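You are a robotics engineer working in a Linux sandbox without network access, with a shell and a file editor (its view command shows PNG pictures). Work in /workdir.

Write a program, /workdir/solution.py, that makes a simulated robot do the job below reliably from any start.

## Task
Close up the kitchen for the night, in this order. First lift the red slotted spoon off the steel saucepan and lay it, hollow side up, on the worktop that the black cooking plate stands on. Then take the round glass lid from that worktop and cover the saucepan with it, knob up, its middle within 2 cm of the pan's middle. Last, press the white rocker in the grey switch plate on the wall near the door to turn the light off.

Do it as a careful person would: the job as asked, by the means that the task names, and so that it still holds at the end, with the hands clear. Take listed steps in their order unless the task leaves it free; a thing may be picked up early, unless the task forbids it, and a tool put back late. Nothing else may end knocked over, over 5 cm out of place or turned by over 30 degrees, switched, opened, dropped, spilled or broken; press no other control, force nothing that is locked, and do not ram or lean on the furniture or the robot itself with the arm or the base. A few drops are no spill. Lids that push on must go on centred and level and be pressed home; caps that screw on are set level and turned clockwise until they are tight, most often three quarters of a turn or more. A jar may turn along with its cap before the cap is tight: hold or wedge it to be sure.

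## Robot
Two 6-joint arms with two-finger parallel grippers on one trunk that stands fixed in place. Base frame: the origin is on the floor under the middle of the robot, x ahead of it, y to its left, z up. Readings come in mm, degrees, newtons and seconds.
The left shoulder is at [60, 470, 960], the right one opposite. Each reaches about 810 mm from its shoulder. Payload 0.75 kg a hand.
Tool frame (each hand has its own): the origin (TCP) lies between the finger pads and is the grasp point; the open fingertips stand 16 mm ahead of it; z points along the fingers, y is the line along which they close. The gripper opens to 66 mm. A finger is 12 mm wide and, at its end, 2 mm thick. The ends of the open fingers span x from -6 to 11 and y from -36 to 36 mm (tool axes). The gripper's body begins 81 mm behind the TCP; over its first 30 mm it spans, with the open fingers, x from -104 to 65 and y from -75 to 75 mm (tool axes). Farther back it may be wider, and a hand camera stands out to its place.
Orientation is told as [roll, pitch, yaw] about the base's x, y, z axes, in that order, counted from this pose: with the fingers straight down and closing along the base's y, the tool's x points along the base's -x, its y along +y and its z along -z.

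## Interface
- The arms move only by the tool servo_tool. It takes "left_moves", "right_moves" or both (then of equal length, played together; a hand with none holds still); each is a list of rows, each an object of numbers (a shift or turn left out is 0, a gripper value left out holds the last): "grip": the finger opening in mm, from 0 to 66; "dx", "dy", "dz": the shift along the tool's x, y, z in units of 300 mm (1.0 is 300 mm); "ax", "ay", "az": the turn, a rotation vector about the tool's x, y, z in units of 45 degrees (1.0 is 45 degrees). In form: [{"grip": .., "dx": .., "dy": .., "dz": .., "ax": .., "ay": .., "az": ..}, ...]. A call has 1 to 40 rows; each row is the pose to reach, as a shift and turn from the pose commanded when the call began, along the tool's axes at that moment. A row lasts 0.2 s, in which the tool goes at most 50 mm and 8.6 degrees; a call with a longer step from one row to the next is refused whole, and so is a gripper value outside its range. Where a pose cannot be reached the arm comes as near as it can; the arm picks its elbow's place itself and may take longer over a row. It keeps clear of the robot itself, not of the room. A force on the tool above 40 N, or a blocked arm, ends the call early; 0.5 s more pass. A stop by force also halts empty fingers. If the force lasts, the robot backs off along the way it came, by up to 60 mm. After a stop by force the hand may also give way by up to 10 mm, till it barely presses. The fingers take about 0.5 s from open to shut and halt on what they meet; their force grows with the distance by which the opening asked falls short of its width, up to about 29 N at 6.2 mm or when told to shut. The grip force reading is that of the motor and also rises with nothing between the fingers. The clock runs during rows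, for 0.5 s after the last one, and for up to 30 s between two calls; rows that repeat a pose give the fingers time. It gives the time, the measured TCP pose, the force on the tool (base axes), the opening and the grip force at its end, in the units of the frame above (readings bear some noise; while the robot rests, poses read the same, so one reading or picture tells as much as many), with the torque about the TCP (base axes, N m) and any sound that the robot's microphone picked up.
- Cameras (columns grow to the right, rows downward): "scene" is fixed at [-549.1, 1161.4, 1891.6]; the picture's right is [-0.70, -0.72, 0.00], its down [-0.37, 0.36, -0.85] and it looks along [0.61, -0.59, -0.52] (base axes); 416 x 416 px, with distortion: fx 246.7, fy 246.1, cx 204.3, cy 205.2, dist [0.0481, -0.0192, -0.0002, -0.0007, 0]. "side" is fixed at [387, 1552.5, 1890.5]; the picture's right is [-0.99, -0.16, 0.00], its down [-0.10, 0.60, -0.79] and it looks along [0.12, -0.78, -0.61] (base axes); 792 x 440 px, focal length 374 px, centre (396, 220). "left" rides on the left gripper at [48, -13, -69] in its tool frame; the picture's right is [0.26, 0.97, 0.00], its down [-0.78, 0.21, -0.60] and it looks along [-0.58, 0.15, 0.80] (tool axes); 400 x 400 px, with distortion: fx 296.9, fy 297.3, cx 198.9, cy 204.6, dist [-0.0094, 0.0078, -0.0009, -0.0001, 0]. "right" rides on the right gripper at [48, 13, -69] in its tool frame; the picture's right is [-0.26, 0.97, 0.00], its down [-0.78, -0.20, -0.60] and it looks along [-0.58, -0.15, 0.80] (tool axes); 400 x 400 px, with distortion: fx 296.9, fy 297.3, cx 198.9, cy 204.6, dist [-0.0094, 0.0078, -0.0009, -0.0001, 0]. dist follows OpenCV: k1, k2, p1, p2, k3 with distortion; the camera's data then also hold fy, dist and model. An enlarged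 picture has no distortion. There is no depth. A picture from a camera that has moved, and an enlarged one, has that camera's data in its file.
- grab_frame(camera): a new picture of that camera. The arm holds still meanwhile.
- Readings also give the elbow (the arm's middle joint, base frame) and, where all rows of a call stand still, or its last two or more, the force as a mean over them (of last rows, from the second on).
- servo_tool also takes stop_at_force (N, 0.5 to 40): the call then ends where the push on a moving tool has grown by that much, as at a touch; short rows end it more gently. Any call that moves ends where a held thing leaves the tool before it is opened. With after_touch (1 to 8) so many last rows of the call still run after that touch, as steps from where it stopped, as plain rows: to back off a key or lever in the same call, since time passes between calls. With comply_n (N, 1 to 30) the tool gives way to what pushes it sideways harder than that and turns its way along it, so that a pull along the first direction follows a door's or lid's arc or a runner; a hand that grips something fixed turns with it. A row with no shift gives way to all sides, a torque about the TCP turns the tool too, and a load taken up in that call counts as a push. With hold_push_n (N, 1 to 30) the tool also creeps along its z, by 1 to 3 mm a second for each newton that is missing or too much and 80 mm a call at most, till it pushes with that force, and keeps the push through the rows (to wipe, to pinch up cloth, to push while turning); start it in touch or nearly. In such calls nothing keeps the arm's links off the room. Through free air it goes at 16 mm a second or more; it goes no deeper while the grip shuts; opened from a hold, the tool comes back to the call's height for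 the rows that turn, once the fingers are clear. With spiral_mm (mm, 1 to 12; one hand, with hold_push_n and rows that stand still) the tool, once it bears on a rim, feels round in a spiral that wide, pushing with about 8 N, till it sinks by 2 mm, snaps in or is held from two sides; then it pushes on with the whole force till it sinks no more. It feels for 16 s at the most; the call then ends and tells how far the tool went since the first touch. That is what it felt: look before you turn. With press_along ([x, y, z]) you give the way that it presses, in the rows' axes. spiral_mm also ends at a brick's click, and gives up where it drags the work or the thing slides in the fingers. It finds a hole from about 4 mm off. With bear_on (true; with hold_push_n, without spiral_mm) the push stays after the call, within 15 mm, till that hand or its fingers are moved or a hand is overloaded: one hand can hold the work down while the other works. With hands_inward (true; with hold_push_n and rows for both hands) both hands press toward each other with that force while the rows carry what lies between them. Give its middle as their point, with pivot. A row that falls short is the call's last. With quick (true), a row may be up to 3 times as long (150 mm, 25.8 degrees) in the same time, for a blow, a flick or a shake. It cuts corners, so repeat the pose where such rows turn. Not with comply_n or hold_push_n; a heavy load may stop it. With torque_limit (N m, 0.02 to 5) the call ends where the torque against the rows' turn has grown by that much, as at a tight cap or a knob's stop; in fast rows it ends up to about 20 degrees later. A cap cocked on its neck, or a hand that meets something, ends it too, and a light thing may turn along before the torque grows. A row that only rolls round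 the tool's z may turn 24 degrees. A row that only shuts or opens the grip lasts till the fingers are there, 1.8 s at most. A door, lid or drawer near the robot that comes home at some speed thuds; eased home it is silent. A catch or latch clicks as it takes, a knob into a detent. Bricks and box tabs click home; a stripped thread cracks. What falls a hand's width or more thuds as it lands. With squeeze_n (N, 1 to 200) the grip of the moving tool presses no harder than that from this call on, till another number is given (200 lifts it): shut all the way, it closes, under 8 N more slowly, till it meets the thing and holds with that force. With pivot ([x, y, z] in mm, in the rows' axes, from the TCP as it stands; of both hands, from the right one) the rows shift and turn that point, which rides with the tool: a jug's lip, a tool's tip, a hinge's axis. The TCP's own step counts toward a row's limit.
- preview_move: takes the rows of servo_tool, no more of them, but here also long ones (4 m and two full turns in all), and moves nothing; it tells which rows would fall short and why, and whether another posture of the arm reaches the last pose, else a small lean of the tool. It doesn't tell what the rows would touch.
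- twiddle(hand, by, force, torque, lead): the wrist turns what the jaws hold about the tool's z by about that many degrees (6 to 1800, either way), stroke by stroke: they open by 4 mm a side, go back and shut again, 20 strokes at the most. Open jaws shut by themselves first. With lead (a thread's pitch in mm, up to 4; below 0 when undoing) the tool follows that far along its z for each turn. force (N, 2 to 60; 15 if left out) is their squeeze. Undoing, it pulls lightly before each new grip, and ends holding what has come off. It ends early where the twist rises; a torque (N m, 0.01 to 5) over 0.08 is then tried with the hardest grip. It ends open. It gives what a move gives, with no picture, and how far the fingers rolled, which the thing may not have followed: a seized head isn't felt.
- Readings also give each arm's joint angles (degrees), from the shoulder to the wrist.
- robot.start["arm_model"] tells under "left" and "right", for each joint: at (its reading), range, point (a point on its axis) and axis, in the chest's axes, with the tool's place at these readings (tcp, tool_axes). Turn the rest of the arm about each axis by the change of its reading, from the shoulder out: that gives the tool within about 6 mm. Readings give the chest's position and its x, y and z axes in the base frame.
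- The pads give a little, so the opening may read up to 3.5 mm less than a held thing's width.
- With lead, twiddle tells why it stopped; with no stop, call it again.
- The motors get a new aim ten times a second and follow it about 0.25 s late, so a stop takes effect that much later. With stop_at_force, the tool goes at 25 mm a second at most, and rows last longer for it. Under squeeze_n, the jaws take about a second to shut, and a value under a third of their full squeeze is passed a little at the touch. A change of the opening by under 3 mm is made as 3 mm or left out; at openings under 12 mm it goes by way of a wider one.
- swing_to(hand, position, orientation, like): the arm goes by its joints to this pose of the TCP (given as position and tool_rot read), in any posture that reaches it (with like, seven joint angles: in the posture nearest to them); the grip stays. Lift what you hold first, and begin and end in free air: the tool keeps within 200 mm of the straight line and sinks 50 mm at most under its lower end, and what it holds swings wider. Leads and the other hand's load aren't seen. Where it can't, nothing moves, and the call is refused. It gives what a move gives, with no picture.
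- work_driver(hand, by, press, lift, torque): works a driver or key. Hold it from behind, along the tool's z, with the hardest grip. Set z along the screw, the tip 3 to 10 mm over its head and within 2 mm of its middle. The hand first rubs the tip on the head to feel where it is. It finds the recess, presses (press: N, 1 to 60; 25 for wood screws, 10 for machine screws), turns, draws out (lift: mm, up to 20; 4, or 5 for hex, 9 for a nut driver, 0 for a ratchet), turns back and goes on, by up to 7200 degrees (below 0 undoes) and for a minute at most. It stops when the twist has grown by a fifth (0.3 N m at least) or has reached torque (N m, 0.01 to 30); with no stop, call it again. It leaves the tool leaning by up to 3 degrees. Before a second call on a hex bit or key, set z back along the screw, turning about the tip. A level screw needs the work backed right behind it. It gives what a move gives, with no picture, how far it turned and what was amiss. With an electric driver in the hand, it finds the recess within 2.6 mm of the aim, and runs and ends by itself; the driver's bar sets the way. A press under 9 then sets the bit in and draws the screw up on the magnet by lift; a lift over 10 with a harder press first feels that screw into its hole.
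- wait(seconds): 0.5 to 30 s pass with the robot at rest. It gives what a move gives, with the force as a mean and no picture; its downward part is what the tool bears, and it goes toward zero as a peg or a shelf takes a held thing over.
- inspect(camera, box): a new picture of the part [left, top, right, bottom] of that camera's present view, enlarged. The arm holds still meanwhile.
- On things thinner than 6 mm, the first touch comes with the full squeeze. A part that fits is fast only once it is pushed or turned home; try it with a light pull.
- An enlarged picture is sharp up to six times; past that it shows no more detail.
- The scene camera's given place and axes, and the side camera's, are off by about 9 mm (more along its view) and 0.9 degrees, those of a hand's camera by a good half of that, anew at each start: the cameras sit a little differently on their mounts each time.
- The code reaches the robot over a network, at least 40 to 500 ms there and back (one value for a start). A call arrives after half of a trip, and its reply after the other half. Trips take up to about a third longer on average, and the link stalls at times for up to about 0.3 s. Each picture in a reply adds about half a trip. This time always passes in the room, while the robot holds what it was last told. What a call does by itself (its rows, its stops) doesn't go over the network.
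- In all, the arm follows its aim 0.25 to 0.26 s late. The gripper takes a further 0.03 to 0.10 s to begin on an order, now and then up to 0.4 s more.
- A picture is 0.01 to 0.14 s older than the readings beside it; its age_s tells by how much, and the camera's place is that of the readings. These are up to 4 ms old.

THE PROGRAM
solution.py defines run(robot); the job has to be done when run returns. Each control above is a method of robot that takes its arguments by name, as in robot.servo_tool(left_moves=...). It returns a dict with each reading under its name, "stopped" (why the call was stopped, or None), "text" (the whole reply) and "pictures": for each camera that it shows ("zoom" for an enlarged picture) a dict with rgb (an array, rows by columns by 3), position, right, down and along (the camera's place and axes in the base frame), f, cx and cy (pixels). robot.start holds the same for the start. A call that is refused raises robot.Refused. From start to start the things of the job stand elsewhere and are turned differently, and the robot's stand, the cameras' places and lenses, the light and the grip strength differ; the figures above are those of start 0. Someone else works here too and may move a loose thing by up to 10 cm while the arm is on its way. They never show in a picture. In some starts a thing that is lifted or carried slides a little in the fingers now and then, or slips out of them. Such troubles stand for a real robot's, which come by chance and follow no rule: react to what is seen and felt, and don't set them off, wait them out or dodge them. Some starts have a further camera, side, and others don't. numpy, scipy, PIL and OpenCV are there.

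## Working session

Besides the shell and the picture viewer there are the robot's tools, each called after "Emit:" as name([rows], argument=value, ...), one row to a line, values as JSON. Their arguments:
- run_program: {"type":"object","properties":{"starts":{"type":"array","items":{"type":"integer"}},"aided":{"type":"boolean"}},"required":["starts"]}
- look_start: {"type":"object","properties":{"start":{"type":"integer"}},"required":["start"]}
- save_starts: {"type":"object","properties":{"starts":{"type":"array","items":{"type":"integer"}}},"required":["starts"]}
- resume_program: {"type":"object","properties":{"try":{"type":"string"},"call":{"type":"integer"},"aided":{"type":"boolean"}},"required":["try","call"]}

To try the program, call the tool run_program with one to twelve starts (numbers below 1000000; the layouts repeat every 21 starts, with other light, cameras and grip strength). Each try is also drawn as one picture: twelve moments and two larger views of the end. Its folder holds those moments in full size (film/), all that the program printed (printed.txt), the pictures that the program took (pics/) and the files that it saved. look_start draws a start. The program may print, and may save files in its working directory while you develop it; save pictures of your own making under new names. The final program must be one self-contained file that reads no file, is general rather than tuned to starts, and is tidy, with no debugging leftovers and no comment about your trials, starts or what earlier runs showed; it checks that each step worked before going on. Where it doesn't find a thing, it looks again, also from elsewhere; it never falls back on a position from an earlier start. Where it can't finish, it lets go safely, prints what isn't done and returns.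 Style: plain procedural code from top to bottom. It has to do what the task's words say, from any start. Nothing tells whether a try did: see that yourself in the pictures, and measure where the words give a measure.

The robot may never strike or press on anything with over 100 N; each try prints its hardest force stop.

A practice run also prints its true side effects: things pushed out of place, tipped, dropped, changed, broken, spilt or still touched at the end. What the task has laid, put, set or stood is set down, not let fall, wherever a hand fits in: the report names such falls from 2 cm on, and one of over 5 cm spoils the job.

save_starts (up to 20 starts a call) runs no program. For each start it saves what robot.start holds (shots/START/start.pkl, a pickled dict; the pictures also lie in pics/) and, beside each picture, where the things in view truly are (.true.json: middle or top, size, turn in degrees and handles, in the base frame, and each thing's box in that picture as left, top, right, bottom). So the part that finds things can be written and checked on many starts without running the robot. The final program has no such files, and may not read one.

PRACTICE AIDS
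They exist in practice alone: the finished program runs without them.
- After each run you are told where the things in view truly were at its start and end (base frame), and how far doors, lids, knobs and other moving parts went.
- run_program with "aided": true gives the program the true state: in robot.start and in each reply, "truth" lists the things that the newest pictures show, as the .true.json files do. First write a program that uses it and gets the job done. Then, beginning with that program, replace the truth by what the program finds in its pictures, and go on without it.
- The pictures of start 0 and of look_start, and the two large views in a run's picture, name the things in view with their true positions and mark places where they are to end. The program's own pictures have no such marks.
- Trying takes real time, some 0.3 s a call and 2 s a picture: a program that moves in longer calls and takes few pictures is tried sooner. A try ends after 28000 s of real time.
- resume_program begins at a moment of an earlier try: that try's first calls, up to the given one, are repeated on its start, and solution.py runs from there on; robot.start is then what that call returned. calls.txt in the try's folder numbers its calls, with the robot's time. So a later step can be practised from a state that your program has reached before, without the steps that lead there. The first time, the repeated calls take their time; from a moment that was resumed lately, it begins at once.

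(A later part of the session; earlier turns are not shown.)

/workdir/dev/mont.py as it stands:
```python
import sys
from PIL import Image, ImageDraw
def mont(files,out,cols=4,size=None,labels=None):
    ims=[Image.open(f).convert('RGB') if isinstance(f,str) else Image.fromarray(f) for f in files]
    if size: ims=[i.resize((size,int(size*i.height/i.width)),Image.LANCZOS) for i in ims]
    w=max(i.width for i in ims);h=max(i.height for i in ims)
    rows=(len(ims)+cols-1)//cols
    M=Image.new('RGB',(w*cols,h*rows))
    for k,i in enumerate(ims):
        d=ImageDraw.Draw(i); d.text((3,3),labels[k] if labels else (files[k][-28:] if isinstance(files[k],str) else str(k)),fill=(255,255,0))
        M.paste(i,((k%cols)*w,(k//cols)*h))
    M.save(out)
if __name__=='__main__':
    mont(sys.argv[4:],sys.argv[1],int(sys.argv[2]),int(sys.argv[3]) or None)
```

```bash
cd /workdir && cat src/60_task.py src/70_switch.py
```

```text
# ---------------------------------------------------------------- the job

# Hand poses from which the worktop is scanned: azimuth and distance from the shoulder, height, tilt.
SCAN = [(-5, 410, 1300, 55), (15, 420, 1290, 45), (35, 460, 1280, 42), (52, 500, 1260, 46)]
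WIDER_SCAN = [(65, 520, 1260, 55), (40, 540, 1300, 65), (20, 500, 1330, 68), (-5, 480, 1330, 68), (-25, 430, 1300, 55)]
# Looks that tell the joints' offsets apart: at what, from how far, with which roll, tilts and turn aside.
CLOSE_LOOKS = [('lid', 380, 90, range(15, 70, 5), 25), ('lid', 400, 0, range(10, 60, 5), -10),
               ('pan', 310, 0, range(15, 60, 5), 15), ('pan', 300, 90, range(35, 80, 5), -25),
               ('pan', 350, 165, range(35, 90, 5), 0)]
OPENING = {'spoon': 40, 'lid': 66}
HELD_WIDTH = {'spoon': (12.5, 29), 'lid': (30, 44)}


def scan_posture(arm, azimuth, out, height, tilt):
    p = arm['shoulder'] * [1, 1, 0] + out * unit(azimuth) + height * UP
    return min(ik(arm, p, tool_frame(azimuth, tilt, 165)), key=strain)


def look_from(arm, q):
    if follow(arm, blend(arm, joints(arm), q, 35)):
        raise RuntimeError('the arm was stopped on its way to a look')
    return look(arm)


def settle(arm, views, world):
    """Calibrates the arm on the things in these views. Gives their poses, or None if one was hardly seen."""
    for span, doubt, spread in ((45, 20, (30, 30, 15, 5, 5)), (10, 5, (6, 6, 3, 1, 1)), (5, 2, (4, 4, 2, 1, 1))):
        things = []
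        for name in REST:
            p, R = world[name]
            fits = [(view, find_near(view, name, world[name], span, spread)) for view in views]
            things.append(dict(prior=(np.r_[p[:2], REST[name]], turn('z', heading(R[:, 0]))),
                               spread=[50, 50, 2, 8, 2, 10] if name == 'spoon' else [50, 50, 0.7, 0.3, 0.3, 0.01],
                               sightings=[sighting(view, fit, doubt) for view, fit in fits if trusted(fit, 0.45, 45)]))
        if not any(thing['sightings'] for thing in things):
            return None
        calibrate(arm, things)
        world = {name: thing['pose'] for name, thing in zip(REST, things)}
    return world if all(len(thing['sightings']) > 1 for thing in things) else None


def survey(arm):
    """Finds the spoon, the pan under it, the lid and the bare worktop, and calibrates the arm on them."""
    follow(arm, blend(arm, joints(arm), raised(arm, joints(arm), 1260)))
    scans, close, finds = [], [], {'lid': [], 'spoon': []}
    for poses in (SCAN, WIDER_SCAN, SCAN[::-1]):
        fresh = [look_from(arm, scan_posture(arm, *each)) for each in poses]
        scans += fresh
        fit_mount(arm, scans)
        for name in finds:
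            fits = [find_anywhere(view, name, REST[name] + np.arange(-30, 31, 15)) for view in fresh]
            finds[name] += [fit for fit in fits if fit]
        if not all(finds.values()):
            continue
        rough = {name: max(fits, key=lambda fit: fit['score'] * fit['count'])['pose'] for name, fits in finds.items()}
        rough['pan'] = rough['spoon'][0] + rough['spoon'][1] @ [20, 0, -10], np.eye(3)
        postures = [viewpoint(arm, rough[name][0], *how) for name, *how in CLOSE_LOOKS]
        close += [look_from(arm, q) for q in postures if q is not None]
        world = settle(arm, scans + close, rough)
        if world:
            world['pan'] = with_handle(scans + close, world)
            map_worktop(scans + close, world)
            return world
    raise RuntimeError('the spoon, the pan and the lid were not all found')


def seek(arm, world, name):
    """Looks for a thing from above, first where it last was, then over the whole worktop."""
    first = viewpoint(arm, world[name][0], 300, 165, range(30, 90, 5))
    for q in [first] * (first is not None) + [scan_posture(arm, *each) for each in SCAN + WIDER_SCAN]:
        travel(arm, world, q)
        view = look(arm)
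        fit = find_anywhere(view, name, np.linspace(LEVELS[name][0], LEVELS[name][2], 8))
        if fit:
            world[name] = grounded(view, name, fit['pose'])
            return
    raise RuntimeError('the %s is nowhere to be seen' % name)


def holds(arm):
    low, high = HELD_WIDTH[arm['load'][0]]
    return low < arm['width'] < high


def let_go(arm, world, width):
    """Opens the fingers and backs the hand out along them."""
    if arm['load']:
        name, held = arm['load']
        p, R = pose_of(arm)
        world[name], arm['load'] = (p + R @ held[0], R @ held[1]), None
    grip(arm, width)
    p, R = pose_of(arm)
    way = way_out(arm, joints(arm), -R[:, 2], 55) or line(arm, joints(arm), p + 30 * UP + 50 * inward(arm, p))
    follow(arm, way or blend(arm, joints(arm), raised(arm, joints(arm), p[2] + 60)))
    grip(arm, 66)


def check_load(arm):
    """Notes how the load now sits in the fingers. Gives the view of it, or None if it is lost."""
    if not holds(arm):
        return None
    name, held = arm['load']
    view = look(arm)
    arm['load'] = name, find_held(view, name, held) or held
    return view


def pick_up(arm, world, name, lift=True):
    """Takes a thing, with a last look from just before it, and lifts it clear."""
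    for _ in range(8):
        options = spoon_grasps(world) if name == 'spoon' else lid_grasps(arm, world)
        plan = choose(arm, world, name, options, OPENING[name])
        if not plan:
            raise RuntimeError('the %s lies where the hand cannot take it' % name)
        travel(arm, world, plan['back'][-1], 3)
        seen = find_in_place(look(arm), world, name)
        if not seen:
            seek(arm, world, name)
            continue
        p = seen[0] + seen[1] @ within(world[name], plan['pose'])[0]
        moved, world[name] = norm(p - plan['pose'][0]) > 15, seen
        plan = choose(arm, world, name, [(0, (p, plan['pose'][1]))], OPENING[name], graze=12)
        if moved or not plan or abs(plan['back'][-1] - joints(arm)).max() > 30:
            continue
        grip(arm, OPENING[name])
        if not go(arm, plan['back'][::-1] + [plan['q']]):
            arm['load'], arm['taken'] = (name, within(pose_of(arm), world[name])), plan
            grip(arm, 0)
            if holds(arm) and lift and follow(arm, plan['up']) and holds(arm):
                follow(arm, blend(arm, joints(arm), raised(arm, joints(arm), p[2] + 40), 6))
            if holds(arm) and (not lift or check_load(arm)):
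                return
        give_up_load(arm, world)
        seek(arm, world, name)
    raise RuntimeError('the %s could not be picked up' % name)


def give_up_load(arm, world):
    """Frees the hand after a failure; what it still holds goes back to where it was taken from."""
    if arm['load'] and holds(arm):
        plan = arm['taken']
        if norm(pose_of(arm)[0] - plan['pose'][0]) > 70:
            travel(arm, world, plan['up'][-1])
        follow(arm, blend(arm, joints(arm), plan['q'], 6), learn=False)
    let_go(arm, world, np.clip(arm['width'] + 18, 46, 66))


def spoon_lies_well(world):
    p, R = world['spoon']
    balls = p + BALLS['spoon'][:, :3] @ R.T
    return p[2] < WORKTOP + 20 and abs(R[2, 0]) < 0.08 and slant(R) < 35 and on_map(world['bare'], balls).min() > 4


def lay_spoon(arm, world):
    for _ in range(5):
        pick_up(arm, world, 'spoon')
        plan = None
        for _ in range(3):
            last, plan = plan, choose(arm, world, 'spoon', spoon_places(arm, world), 38)
            if not plan:
                raise RuntimeError('there is no room for the spoon on the worktop')
            if last and norm(plan['pose'][0] - last['pose'][0]) < 40 and abs(plan['q'] - last['q']).max() < 15:
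                break
            travel(arm, world, plan['up'][-1], 4)
            if not check_load(arm):
                break
        laid = holds(arm)
        if laid:
            go(arm, blend(arm, joints(arm), plan['up'][2], 10))
            follow(arm, plan['up'][1::-1] + [plan['q']], learn=False)
            laid = holds(arm)
        let_go(arm, world, 38)
        seek(arm, world, 'spoon')
        if laid and spoon_lies_well(world):
            return
        seek(arm, world, 'lid')
    raise RuntimeError('the spoon does not lie well on the worktop')


def bring_lid(arm, world):
    """Carries the lid over the pan, sighting that through the glass. Gives the plan for setting it down."""
    back, sighted = 0, False
    for tries in range(10):
        plan = choose(arm, world, 'lid', lid_places(arm, world, 1.5), 66)
        if not plan:
            raise RuntimeError('the lid cannot be brought over the pan')
        (p, R), q = plan['pose'], plan['up'][-1]
        if sighted and abs(q - joints(arm)).max() < 4 + tries:
            return plan
        if back:
            q = raised(arm, min(ik(arm, p + back * inward(arm, p), R) + [q], key=strain), p[2] + 0.6 * back)
        travel(arm, world, q, 5)
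        view = check_load(arm)
        if not view:
            return None
        fit = find_near(view, 'pan', world['pan'], 12)
        if not trusted(fit, 0.6):
            fit = max(fit, find_near(view, 'pan', world['pan'], 110), key=lambda fit: fit['score'])
        if trusted(fit, 0.5, 45):
            world['pan'], back, sighted = fit['pose'], 0, back == 0
        else:
            back, sighted = (back + 100) % 400, False
    raise RuntimeError('the pan was not found under the lid')


def lid_sits(world, most_slant, most_offset):
    p, R = world['lid']
    offset = p - world['pan'][0] - LID_SEAT * UP
    return slant(R) < most_slant and norm(offset[:2]) < most_offset and abs(offset[2]) < 10


def slide_home(arm, world):
    """Slides a lid that has caught on the pan's rim toward its low side, into its seat."""
    p, R = world['lid']
    slide = (4 + norm((p - world['pan'][0])[:2])) * unit(heading(R[:, 2]))
    pick_up(arm, world, 'lid', lift=False)
    path = line(arm, joints(arm), pose_of(arm)[0] + slide, step=2)
    if path:
        follow(arm, path, learn=False)
    let_go(arm, world, 66)
    seek(arm, world, 'lid')


def cover_pan(arm, world):
    for _ in range(5):
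        pick_up(arm, world, 'lid')
        plan = bring_lid(arm, world)
        if plan:
            go(arm, plan['up'][:1:-1], 1.5)
            follow(arm, plan['up'][1::-1] + [plan['q']], learn=False)
        let_go(arm, world, 66)
        seek(arm, world, 'lid')
        for _ in range(2):
            if lid_sits(world, 6, 14) and not lid_sits(world, 1.7, 14):
                slide_home(arm, world)
        if lid_sits(world, 4, 12):
            return
    raise RuntimeError('the lid does not sit on the pan')


# The right arm's way to a posture that faces the wall: it leans back over its shoulder before it turns.
UPRIGHT = np.array([0.0, -45, 0, 100, 0, 70, 0])
LEANING = np.array([0.0, -71, 0, 97, 0, 99, 0])
FACING = np.array([-90.0, -71, 0, 97, 0, 99, 0])
ON_WALL = turn('z', 180) @ turn('x', 90)
OFF_WALL = ON_WALL[:, 2]


def find_rocker(arm):
    """Turns to the wall and looks along it for the white rocker. Gives its middle."""
    for q in (UPRIGHT, LEANING, FACING):
        swing(arm, q)
    views = []
    for turned, nod in ((0, 0), (-22, 0), (22, 0), (0, -18), (0, 15), (-45, 0), (45, 0)):
        views.append(look_from(arm, FACING + [turned, 0, 0, 0, 0, nod, 0]))
        fit_mount(arm, views)
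        view, camera = without_fingers(views[-1]), camera_of(views[-1])
        seeds = ~view['hidden'] & (view['grey'] > np.median(view['grey']) - 0.4)
        places = under_pixels(view, camera, seeds, OFF_WALL, arm['shoulder'][1] - np.arange(80, 400, 14))
        fit = best_fit(view, camera, SHAPES['rocker'], places, [ON_WALL], [20, 20, 20, 8, 5, 5])
        if trusted(fit, 0.45, 22) and fit['shares'][0] > 0.65:
            return fit['pose'][0]
    raise RuntimeError('the light switch was not found')


def sight_switch(arm, rocker, R):
    """The rocker's middle as seen from close by, where the plate may shine as bright as the rocker."""
    across = np.arange(-36, 37, 2.0)
    for gap, above in ((60, 40), (45, 25), (70, 55), (50, 10)):
        path = line(arm, joints(arm), before_spot(rocker + above * UP, R, gap), R)
        if path and not go(arm, path, 4):
            view = without_fingers(look(arm))
            places = rocker + block(across, np.arange(-21, 22, 3), across)
            fit = best_fit(view, camera_of(view), SHAPES['switch'], places, [ON_WALL], [10, 10, 10, 3, 4, 4])
            if trusted(fit, 0.45, 80):
                return fit['pose'][0]
    raise RuntimeError('the light switch was not seen from close by')


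def before_spot(spot, R, gap):
    """Where the TCP stands when the fingertips are this far before a spot of the wall."""
    back = OFF_WALL - R[:, 2]
    return spot - R @ [2.7, 0, 16] + gap * back / (back @ OFF_WALL)


def wall_room(arm, q, spot):
    """The room that the hand's body, and the elbow, keep from the wall."""
    p, R, elbow, _ = fk(arm, q)
    body = np.array(BODY)
    return ((p + body[:, :3] @ R.T - spot) @ OFF_WALL - body[:, 3]).min(), (elbow - spot) @ OFF_WALL - 50


def reach_out(arm, q):
    """How far the wrist stands before the shoulder's upright axis; on it the arm cannot be steered."""
    return (fk(arm, q)[3] - arm['shoulder']) @ unit(arm['sign'] * q[0])


def switch_route(arm, spot):
    """The stops from the leaning posture to one from which the fingers can press a spot of the wall."""
    best, most = None, 0
    for azimuth, tilt, _ in block(range(-130, -49, 5), range(52, 130, 5), [0]):
        R = tool_frame(azimuth, tilt)
        for q in ik(arm, before_spot(spot, R, 0), R, 6) if -R[:, 2] @ OFF_WALL > 0.72 else ():
            way = [q] + [nearest(arm, before_spot(spot, R, gap), R, q, 50) for gap in (30, 60)]
            if any(each is None or each[5] < 20 or abs(each[0]) > 80 or abs(each[4]) > 140 for each in way):
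                continue
            side = np.sign(reach_out(arm, q))
            hand, elbow = np.min([wall_room(arm, each, spot) for each in way], 0)
            limits = np.delete(np.minimum(way - arm['range'][:, 0], arm['range'][:, 1] - way), 2, 1).min()
            worth = min(min(side * reach_out(arm, each) for each in way), 4 * hand, elbow, 7 * limits,
                        15 * (min(each[1] for each in way) + 81), 95)
            worth -= 25 * (1 + R[:, 2] @ OFF_WALL)
            if worth > most:
                best, most = [UPRIGHT, way[2] + [40, 0, 0, 0, 0, 0, 0]] * int(side > 0) + [way[2]], worth
    if best is None:
        raise RuntimeError('the switch is out of reach')
    return best


def brightness(robot):
    return robot.grab_frame(camera='scene')['pictures']['scene']['rgb'].mean()


def press(arm, spot, R):
    """Presses a spot of the wall in short steps till it clicks or stands firm. Tells whether it clicked."""
    for gap in (35, 15):
        path = line(arm, joints(arm), before_spot(spot, R, gap), R, 5)
        if not path or go(arm, path, 1.5):
            return 'click' in arm['heard']
    for gap in np.arange(12, -20, -1.5):
        path = line(arm, joints(arm), before_spot(spot, R, 0) + gap * OFF_WALL, R)
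        if not path or follow(arm, path, learn=False) or 'click' in arm['heard'] or arm['force'] @ OFF_WALL > 20:
            break
    return 'click' in arm['heard']


def switch_off(arm):
    lit = brightness(arm['robot'])
    rocker = find_rocker(arm)
    route = switch_route(arm, rocker + 16 * UP)
    for q in [LEANING] + route:
        swing(arm, q)
    R = fk(arm, route[-1])[1]
    for above in (16, 19, -16, 13):
        rocker = sight_switch(arm, rocker, R)
        grip(arm, 0)
        clicked = press(arm, rocker + above * UP, R)
        follow(arm, line(arm, joints(arm), before_spot(rocker + above * UP, R, 60), R) or route[-1:])
        grip(arm, 66)
        if brightness(arm['robot']) < 0.7 * lit:
            return
        if clicked:
            break
    raise RuntimeError('the light did not go out')


def run(robot):
    left, right = make_arm(robot, 'left'), make_arm(robot, 'right')
    undone = ['laying the spoon on the worktop', 'covering the pan', 'turning the light off']
    world = None
    try:
        world = survey(left)
        lay_spoon(left, world)
        undone.pop(0)
        cover_pan(left, world)
        undone.pop(0)
        switch_off(right)
        print('Done: the spoon lies on the worktop, the lid is on the pan and the light is off.')
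    except (RuntimeError, robot.Refused) as trouble:
        print('Not done: %s. Reason: %s.' % (', '.join(undone), trouble))
        if left['load']:
            give_up_load(left, world)
```

```bash
cd /workdir && cat dev/tail.py && cat dev/drop.py && cat /tmp/droplid.py | head -40; cat dev/rp.py; ls runs | tail -20
```

```text
# ======== development harness
import pickle, time, traceback
np.set_printoptions(precision=1, suppress=True, linewidth=200)
LOG = []; TRUE = {}
def _truth(r):
    for t in r.get('truth') or []: TRUE[t['name']] = t
def _true(name):
    k = {'pan': 'saucepan', 'lid': 'saucepan lid', 'spoon': 'slotted spoon', 'rocker': 'light switch rocker'}[name]
    if k not in TRUE: return None
    t = TRUE[k]; c = np.array(t['centre'], float)
    return c + {'pan': -83 * unit(t.get('yaw', 0)) + [0, 0, 40], 'lid': [0, 0, -20], 'spoon': [0, 0, -5], 'rocker': 0}[name]
def _say(*a): LOG.append(dict(tag='say', text=' '.join(map(str, a))))
class Spy:
    def __init__(s, robot): s.r = robot; s.start = robot.start; s.Refused = robot.Refused; _truth(s.start); LOG.append(dict(s.start, tag='start')); s.n = 0
    def __getattr__(s, name):
        def call(**kw):
            s.n += 1
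            try: r = getattr(s.r, name)(**kw)
            except s.Refused as e: _say('  !! refused', s.n, name, str(e)[:80], np.round(kw.get('like', 0))); raise
            _truth(r); d = dict(r, tag=name, kw=kw, n=s.n)
            if name == 'servo_tool': d.pop('pictures', None)
            LOG.append(d)
            extra = [l for l in r['text'].split('\n') if any(w in l.lower() for w in ('sound', 'heard', 'out of reach', 'leant', 'click'))]
            if r.get('stopped') or extra: _say('  !! call', s.n, r.get('stopped'), extra)
            return r
        return call
def _wrap(name, after):
    f = globals()[name]
    def g(*a, **k):
        t = time.process_time(); r = f(*a, **k); after(r, time.process_time() - t, *a, **k); return r
    globals()[name] = g
def _fit(r): return 'none' if r is None else 'sc%.2f n%d %s p%s sl%.1f' % (r['score'], r['count'], (r['shares'] * 10).astype(int), r['pose'][0], slant(r['pose'][1]))
def _state(arm): return {k: v for k, v in arm.items() if k != 'robot'}
_last = {}
def _look(r, t, arm): LOG[-1]['arm'] = pickle.loads(pickle.dumps(_state(arm))); r['n'] = LOG[-1]['n']
_wrap('look', _look)
_wrap('best_fit', lambda r, t, *a, **k: _last.update(fit=r))
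_wrap('find_anywhere', lambda r, t, v, name, h: _say('any', v['n'], name, _fit(_last['fit']), 'OK' if r else '-', 'true', _true(name), '%.1fs' % t))
_wrap('find_near', lambda r, t, v, name, pose, span, *a, **k: (a and not trusted(r)) or _say('near' if not a else 'cal', v['n'], name, span, _fit(r), 'd', r['pose'][0] - pose[0], 'true', _true(name)))
_wrap('trusted', lambda r, t, fit, *a: _last.update(fit=fit))
_wrap('find_held', lambda r, t, v, name, held: _say('held', v['n'], name, _fit(_last['fit']), 'w', v['width'], 'change', _last['fit']['pose'][0] - held[0], turn_between(held[1], _last['fit']['pose'][1]), 'slant now %.1f' % slant(pose_of(v['arm'])[1] @ _last['fit']['pose'][1]), 'true tilt', TRUE.get({'lid': 'saucepan lid', 'spoon': 'slotted spoon'}[name], {}).get('tilt')))
_wrap('find_rocker', lambda r, t, arm: _say('rocker', LOG[-1].get('n'), _fit(_last['fit']), 'true', _true('rocker')))
_wrap('sight_switch', lambda r, t, arm, *a: _say('switch', LOG[-1].get('n'), _fit(_last['fit']), arm['q'].round()))
_wrap('press', lambda r, t, arm, spot, R: _say('PRESS', r, pose_of(arm)[0] - before_spot(spot, R, 0), arm['force']))
_wrap('brightness', lambda r, t, *a: _say('brightness %.1f' % r))
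_wrap('calibrate', lambda r, t, arm, things: _say('calibrated', arm['off'], arm['mount'], 'seat', arm['seat'][:3], [len(x['sightings']) for x in things], '%.1fs' % t))
_wrap('choose', lambda r, t, arm, w, name, o, width, **k: (len(o) > 7 or len(o) == 1) and _say('choose', name, len(o), r and r['q'].round(), r and r['pose'][0], '%.1fs' % t))
def _world(r, t, arm):
    LOG.append(dict(tag='world', world=pickle.loads(pickle.dumps(r)), arm=pickle.loads(pickle.dumps(_state(arm)))))
    _say('world', {k: (r[k][0], round(heading(r[k][1][:, 0]))) for k in REST}, 'true', [_true(k) for k in REST], TRUE.get('saucepan', {}).get('yaw'))
_wrap('survey', _world)
_wrap('grip', lambda r, t, arm, w: _say('grip', w, '->', arm['width'], 'tcp', pose_of(arm)[0]))
_wrap('spoon_lies_well', lambda r, t, w: _say('SPOON OK' if r else 'SPOON BAD', w['spoon'][0], TRUE.get('slotted spoon')))
_wrap('lid_sits', lambda r, t, w, a, b: a == 4 and _say('LID OK' if r else 'LID BAD', w['lid'][0] - w['pan'][0], 'slant %.1f' % slant(w['lid'][1]), 'true', None if _true('lid') is None else _true('lid') - _true('pan'), TRUE.get('saucepan lid', {}).get('tilt')))
_wrap('slide_home', lambda r, t, *a: _say('SLID HOME'))
_run = run
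def run(robot):
    try: _run(Spy(robot))
    except Exception: _say(traceback.format_exc()); print(traceback.format_exc()[-400:])
    pickle.dump(LOG, open('log.pkl', 'wb'))
    open('trace.txt', 'w').write('\n'.join(l['text'] for l in LOG if l['tag'] == 'say') + '\n')

def switch_off(arm): pass
_send = send; _drop = dict(done=False, way=0.0, at=None)
def send(arm, aims, **o):
    if arm['side'] == 'left' and arm['load'] and arm['load'][0] == DROP and not _drop['done']:
        if _drop['at'] is None: _drop['at'] = np.random.default_rng(int(arm['robot'].start['pictures']['left']['rgb'].sum())).uniform(*SPAN)
        last = fk(arm, arm['aim'])[0]
        for k, q in enumerate(aims):
            p = fk(arm, q)[0]; _drop['way'] += norm(p - last); last = p
            if _drop['way'] > _drop['at']:
                _send(arm, aims[:k + 1]); _drop['done'] = True
                note(arm, arm['robot'].servo_tool(left_moves=[{'grip': arm['width'] + 10}] * 5))
                r = arm['robot'].servo_tool(left_moves=[{'grip': 0}] * 5); note(arm, r)
                r = arm['robot'].grab_frame(camera='scene'); t = TRUE['slotted spoon' if DROP == 'spoon' else 'saucepan lid']
                _say('!! call DROP after %.0f at' % _drop['at'], pose_of(arm)[0], t['centre'], 'tilt', t['tilt'], 'yaw', t['yaw'])
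                return 'the held thing left the tool'
    return _send(arm, aims, **o)

def switch_off(arm): pass
_send = send; _drop = dict(done=False, way=0.0, at=None)
def send(arm, aims, **o):
    if arm['side'] == 'left' and arm['load'] and arm['load'][0] == DROP and not _drop['done']:
        if _drop['at'] is None: _drop['at'] = np.random.default_rng(int(arm['robot'].start['pictures']['left']['rgb'].sum())).uniform(*SPAN)
        last = fk(arm, arm['aim'])[0]
        for k, q in enumerate(aims):
            p = fk(arm, q)[0]; _drop['way'] += norm(p - last); last = p
            if _drop['way'] > _drop['at']:
                _send(arm, aims[:k + 1]); _drop['done'] = True
                note(arm, arm['robot'].servo_tool(left_moves=[{'grip': arm['width'] + 10}] * 5))
                r = arm['robot'].servo_tool(left_moves=[{'grip': 0}] * 5); note(arm, r)
                r = arm['robot'].grab_frame(camera='scene'); t = TRUE['slotted spoon' if DROP == 'spoon' else 'saucepan lid']
                _say('!! call DROP after %.0f at' % _drop['at'], pose_of(arm)[0], t['centre'], 'tilt', t['tilt'], 'yaw', t['yaw'])
                return 'the held thing left the tool'
    return _send(arm, aims, **o)
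DROP, SPAN = 'lid', (100, 520)
import sys, pickle, glob, time, copy; sys.path.insert(0,'/workdir/dev')
from types import SimpleNamespace
from mont import mont
exec(''.join(open(f).read() for f in sorted(glob.glob('/workdir/src/*.py'))))
np.set_printoptions(precision=1,suppress=True,linewidth=200)
def load(run): return pickle.load(open(f'/workdir/runs/{run}/log.pkl','rb'))
def frames(L): return {l['n']:l for l in L if l['tag']=='grab_frame' and 'arm' in l}
def view_of(l,arm=None):
    a=copy.deepcopy(l['arm']); a['robot']=SimpleNamespace(grab_frame=lambda camera:l)
    v=look(a); v['n']=l['n']; v['truth']={t['name']:t for t in l.get('truth') or []}
    if arm is not None: v['arm']=arm
    return v
def dots(im,uv,col,s=1):
    for u,v in uv:
        if abs(u)<5000 and abs(v)<5000: cv2.circle(im,(int(((u+.5)*s-.5)*16),int(((v+.5)*s-.5)*16)),12,col,-1,cv2.LINE_AA,4)
def show(view,sets=(),s=1.5,gamma=.7):
    im=cv2.resize((255*(np.clip(view['rgb'],0,255)/255)**gamma).astype(np.uint8),None,fx=s,fy=s,interpolation=cv2.INTER_CUBIC)
    for uv,col in sets: dots(im,uv,col,s)
    return im
G,Rd,B,Y=(0,255,0),(255,60,60),(60,160,255),(255,255,0)
def lines(view,camera,name,pose,col=G):
    return [(outline(view,within(pose,camera),C,5)[1],col) for C,_,_ in SHAPES[name]]
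def fingers(view,col=Y):
    return [(outline(view,eye_of(view['arm']),finger(view['width'],s,-40),6)[1],col) for s in (1,-1)]
def world_of(L): return [l for l in L if l['tag']=='world'][0]
024_start108
024_start109
024_start110
024_start113
025_start111
025_start112
025_start114
025_start115
025_start116
025_start117
025_start118
025_start119
026_start120
026_start121
026_start123
026_start124
026_start125
026_start126
026_start128
026_start129
```

```bash
cd /workdir && cat dev/tr.sh; W=170 dev/tr.sh 026 123 124 | tail -120
```

```text
#!/bin/bash
# tr.sh run starts...
r=$1; shift
for s in "$@"; do echo "== $s"; grep -v '^cal \|^any [3579] \|refused.*swing\|^calibrated\|^bright\|^rocker\|^switch\|^PRESS\|heard: click\|^grip 66\|^grip 46' /workdir/runs/${r}_start$s/trace.txt | sed 's/np.float64//g; s/array//g; s/  */ /g; s/(the readings.*//; s/, .box.*//' | cut -c1-${W:-210}; done
== 123
world {'pan': (([ 522.3, 445. , 1064.7]), 72), 'lid': (([469.9, 816.8, 918.3]), 0), 'spoon': (([ 513.3, 464.7, 1074.4]), -68)} true [([ 520.4, 431.1, 1064. ]), ([474., 80
choose spoon 10500 [-12. 13. 0. 70. 5. 96. -80.] [ 481.1 544.7 1074.5] 0.1s
near 23 spoon 12 sc0.84 n137 [7 7 6] p[ 511.9 468. 1075.8] sl0.3 d [-1.4 3.3 1.4] true [ 511. 453. 1073.]
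near 23 spoon 12 sc0.80 n272 [7 2 6 8 7] p[ 513.1 464.8 1075.6] sl0.3 d [-0.2 0.1 1.2] true [ 511. 453. 1073.]
choose spoon 1 [-12. 13. 0. 70. 5. 96. -80.] [ 480.8 544.8 1075.7] 0.0s
grip 40 -> 39.9 tcp [ 479.8 549.9 1130.6]
grip 0 -> 20.8 tcp [ 480.6 544.5 1076.1]
held 29 spoon sc0.64 n136 [6 5 8] p[-78.5 -0.8 8. ] sl173.0 w 20.8 change [ 7.2 -0.6 -0.4] [3.8 0.9 0.6] slant now 3.6 true tilt 2
choose spoon 1521 [ -39. 8. 0. 106. 2. 73. -128.] [340.7 682.9 931.3] 0.0s
held 31 spoon sc0.68 n145 [7 5 9] p[-86. -0.1 10.6] sl174.1 w 20.8 change [-7.6 0.7 2.6] [-7.4 -1.2 -0.6] slant now 7.3 true tilt 5
choose spoon 1590 [ -42. 4. 0. 110. 6. 66. -132.] [338.7 690.6 931.1] 0.0s
grip 38 -> 38.0 tcp [337.9 691. 933.4]
any 40 spoon sc0.94 n120 [9 8 9] p[339.2 605.1 918.7] sl9.3 OK true [340. 597. 917.] 1.5s
SPOON OK [339.1 605.1 919. ] {'name': 'slotted spoon', 'centre': [340.0, 597.0, 922.0], 'size': [324.0, 66.0, 23.0], 'yaw': -88.0, 'tilt': 16, 'foot_top_z': [901.0, 942.0
choose lid 70 [-40. 23. 0. 78. 0. 58. 0.] [469.3 816.5 963.2] 0.0s
near 45 lid 12 sc0.10 n29 [1 1 1] p[471.2 817.4 921.4] sl0.1 d [1.3 0.5 3.1] true [469. 745. 919.]
any 48 lid sc0.77 n116 [7 8 5] p[466.7 755.9 912.9] sl0.2 OK true [469. 745. 919.] 0.4s
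choose lid 70 [-35. 15. 0. 91. 0. 54. -0.] [461.9 755.1 963.9] 0.0s
near 51 lid 12 sc0.81 n201 [7 8 6] p[466.2 757.3 915.1] sl0.2 d [ 3.6 1.7 -3.9] true [469. 745. 919.]
choose lid 1 [-35. 16. 0. 90. -0. 54. 0.] [465.8 756.9 960. ] 0.0s
grip 0 -> 37.6 tcp [467. 755.3 959.4]
held 58 lid sc0.48 n126 [9 5 4 4] p[15. -0.4 41.4] sl160.0 w 37.6 change [ 1.3 -3. -0. ] [-0. 0.2 0. ] slant now 1.7 true tilt 1
choose lid 76 [ 3. 8. 0. 72. 0. 81. 0.] [ 522.3 445.6 1116.3] 0.0s
 !! call 60 None ['heard: thud']
!! call DROP after 335 at [ 461.7 659.1 1183. ] [460.0, 720.0, 970.0] tilt 25 yaw 79.0
any 69 lid sc0.44 n24 [2 2 4] p[606.7 632.2 946.2] sl3.5 - true [460. 720. 950.] 0.4s
any 73 lid sc0.27 n31 [3 2 1] p[ 370.3 343.8 1016.9] sl2.0 - true [460. 720. 950.] 0.4s
any 75 lid sc0.41 n89 [3 8 2] p[ 522. 444.3 1064.1] sl0.6 - true [460. 720. 950.] 0.4s
any 77 lid sc0.65 n53 [6 4 2] p[456.1 735.3 944.6] sl7.6 OK true [460. 720. 950.] 0.4s
LID BAD [ -66.2 290.3 -120.1] slant 7.6 true [ -60.4 288.9 -114. ] 25
choose lid 70 [-34. 12. 0. 91. 0. 57. -0.] [456.3 740.6 989.1] 0.0s
near 80 lid 12 sc0.34 n49 [3 1 1] p[450.8 727.1 951. ] sl7.1 d [-5.3 -8.2 6.4] true [460. 720. 950.]
any 83 lid sc0.50 n54 [4 2 3] p[458.6 736.5 939.5] sl4.4 - true [460. 720. 950.] 0.4s
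any 87 lid sc0.29 n30 [3 2 1] p[363.8 326. 973.2] sl1.4 - true [460. 720. 950.] 0.4s
any 89 lid sc0.44 n96 [1 8 2] p[ 521.9 444.2 1064.2] sl0.5 - true [460. 720. 950.] 0.4s
any 91 lid sc0.62 n55 [6 4 2] p[456.9 735.3 942.5] sl7.5 OK true [460. 720. 950.] 0.4s
choose lid 70 [-34. 12. 0. 91. 0. 57. -0.] [456.3 740.5 987.1] 0.0s
near 94 lid 12 sc0.37 n52 [3 1 1] p[454.1 730.8 946. ] sl6.9 d [-2.7 -4.5 3.5] true [460. 720. 950.]
any 97 lid sc0.51 n58 [5 2 3] p[455.7 734.3 941.9] sl7.4 - true [460. 720. 950.] 0.4s
any 101 lid sc0.29 n25 [4 1 1] p[366.8 326.2 980.9] sl4.5 - true [460. 720. 950.] 0.4s
any 103 lid sc0.45 n88 [1 4 5] p[ 511.3 451.7 1077.6] sl4.3 - true [460. 720. 950.] 0.4s
any 105 lid sc0.55 n55 [8 3 2] p[457.8 738.8 937.6] sl3.2 - true [460. 720. 950.] 0.4s
any 107 lid sc0.56 n70 [8 3 3] p[457.5 735.9 937.6] sl4.5 OK true [460. 720. 950.] 0.4s
choose lid 70 [-34. 12. 0. 92. -0. 56. 0.] [456.3 738.9 982.3] 0.0s
near 109 lid 12 sc0.35 n59 [4 1 1] p[454.6 732.1 944.8] sl5.0 d [-2.8 -3.8 7.2] true [460. 720. 950.]
any 112 lid sc0.50 n59 [4 2 3] p[456.5 735.4 940.5] sl6.4 - true [460. 720. 950.] 0.3s
any 116 lid sc0.31 n27 [4 1 1] p[370.1 327.4 977.6] sl4.0 - true [460. 720. 950.] 0.4s
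any 118 lid sc0.41 n92 [0 8 2] p[ 522. 444.1 1064. ] sl0.4 - true [460. 720. 950.] 0.4s
any 120 lid sc0.66 n64 [8 5 2] p[457.8 735. 940.3] sl8.1 OK true [460. 720. 950.] 0.4s
choose lid 70 [-34. 12. 0. 91. -0. 57. 0.] [457.1 740.7 984.7] 0.0s
near 122 lid 12 sc0.38 n47 [3 0 1] p[454.1 730.8 945.2] sl7.7 d [-3.7 -4.2 5. ] true [460. 720. 950.]
any 125 lid sc0.51 n63 [4 2 4] p[456.9 734.8 940.5] sl7.1 - true [460. 720. 950.] 0.4s
any 129 lid sc0.33 n28 [3 2 1] p[364.1 310.2 935.8] sl6.1 - true [460. 720. 950.] 0.4s
any 131 lid sc0.44 n86 [1 4 5] p[ 515.6 449.9 1070.1] sl3.2 - true [460. 720. 950.] 0.4s
any 133 lid sc0.57 n49 [8 3 1] p[456.7 739.6 936.2] sl2.6 - true [460. 720. 950.] 0.4s
any 135 lid sc0.53 n56 [5 2 4] p[462.9 730.6 922.2] sl1.1 - true [460. 720. 950.] 0.4s
any 137 lid sc0.46 n30 [4 1 2] p[ 468.2 1201.5 912.6] sl5.3 - true [460. 720. 950.] 0.4s
any 139 lid sc0.56 n35 [7 1 2] p[457.7 733.6 924.4] sl8.9 - true [460. 720. 950.] 0.4s
any 141 lid sc0.28 n22 [3 3 2] p[746.8 927.7 966. ] sl4.0 - true [460. 720. 950.] 0.4s
any 143 lid sc0.21 n22 [1 2 3] p[698.2 437.7 910.8] sl1.7 - true [460. 720. 950.] 0.4s
any 145 lid sc0.37 n31 [0 1 5] p[288.8 221.7 935.5] sl1.9 - true [460. 720. 950.] 0.4s
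== 124
world {'pan': (([ 601.6, 541.4, 1064.8]), -126), 'lid': (([456.7, 842.5, 918.3]), 0), 'spoon': (([ 603.7, 518.7, 1074.5]), 92)} true [([ 611.1, 538.4, 1064. ]), ([466., 8
choose spoon 10500 [ 9. 24. 0. 57. -14. 77. 104.] [ 605.6 432.2 1075.7] 0.5s
near 22 spoon 12 sc0.81 n130 [5 6 8] p[ 604. 510.6 1081.3] sl3.4 d [ 0.3 -8.1 6.8] true [ 612. 516. 1073.]
near 22 spoon 12 sc0.82 n241 [1 3 7 6 7] p[ 606.1 518.1 1076.6] sl0.4 d [ 2.4 -0.6 2.1] true [ 612. 516. 1073.]
choose spoon 1 [ 9. 25. 0. 56. -14. 78. 104.] [ 608.9 431.6 1076.3] 0.0s
grip 40 -> 40.0 tcp [ 583.8 420.9 1123.1]
grip 0 -> 20.0 tcp [ 608.9 431.5 1076.3]
held 29 spoon sc0.59 n110 [6 4 7] p[-83.4 -0.1 13.2] sl148.7 w 20.0 change [ 1.3 0.6 -0.1] [5.5 1.3 0.5] slant now 5.7 true tilt 1
choose spoon 891 [-32. 38. 0. 61. 5. 50. 63.] [601.7 796. 938.4] 0.0s
held 32 spoon sc0.69 n132 [6 5 8] p[-88. 0.2 16.5] sl148.3 w 20.0 change [-4.6 0.3 3.2] [ 0.4 0.2 -0.2] slant now 0.6 true tilt 7
choose spoon 875 [-32. 37. 0. 63. 4. 48. 64.] [601.5 790.8 938.5] 0.0s
grip 38 -> 38.0 tcp [601.8 790. 936.5]
any 41 spoon sc0.95 n116 [8 8 9] p[597.2 877.6 920.3] sl5.5 OK true [606. 876. 917.] 1.9s
SPOON OK [597.7 877.6 919. ] {'name': 'slotted spoon', 'centre': [606.0, 876.0, 922.0], 'size': [324.0, 66.0, 23.0], 'yaw': 97.0, 'tilt': 0, 'foot_top_z': [910.0, 933.0],
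choose lid 63 [-43. 16. 0. 97. -0. 27. -0.] [455.8 841.7 962.9] 0.0s
near 43 lid 12 sc0.71 n161 [9 7 5] p[458.4 840.5 916.9] sl0.6 d [ 1.7 -2. -1.4] true [466. 843. 919.]
choose lid 1 [-43. 16. 0. 97. -0. 27. 1.] [457.7 840. 961.5] 0.0s
grip 0 -> 37.8 tcp [459.5 840.5 961. ]
held 49 lid sc0.74 n174 [8 6 5 7] p[28.1 -0.2 33.3] sl139.8 w 37.8 change [-1.5 0.5 -1. ] [ 0.7 -0.4 -0. ] slant now 1.4 true tilt 1
choose lid 76 [-8. 12. 0. 73. 0. 55. 0.] [ 601.4 541.7 1115.8] 0.0s
!! call DROP after 478 at [ 576.2 640.9 1169.8] [718.0, 818.0, 943.0] tilt 148 yaw 128.0
any 59 lid sc0.33 n67 [2 3 3] p[ 599.2 529.1 1057.1] sl1.9 - true [718. 818. 923.] 0.4s
any 61 lid sc0.32 n38 [4 1 1] p[ 435.6 462. 1070.1] sl4.3 - true [718. 818. 923.] 0.4s
any 63 lid sc0.40 n119 [0 8 4] p[ 603. 542. 1064.8] sl0.3 - true [718. 818. 923.] 0.4s
any 65 lid sc0.27 n26 [3 0 2] p[ 652.5 839.9 1049.5] sl2.2 - true [718. 818. 923.] 0.4s
any 67 lid sc0.41 n36 [2 3 2] p[ 614.3 815.4 1047.9] sl1.6 - true [718. 818. 923.] 0.4s
any 69 lid sc0.45 n25 [3 1 1] p[ 467.9 1184. 921.9] sl3.9 - true [718. 818. 923.] 0.4s
any 71 lid sc0.36 n34 [3 3 1] p[749.4 869.9 943.3] sl4.8 - true [718. 818. 923.] 0.4s
any 73 lid sc0.42 n96 [1 5 6] p[ 595.6 543.6 1073.3] sl3.6 - true [718. 818. 923.] 0.4s
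any 75 lid sc0.31 n18 [3 2 2] p[466.2 463.6 944.9] sl2.9 - true [718. 818. 923.] 0.4s
any 77 lid sc0.44 n30 [2 2 2] p[277.7 224.8 908.2] sl4.5 - true [718. 818. 923.] 0.4s
```

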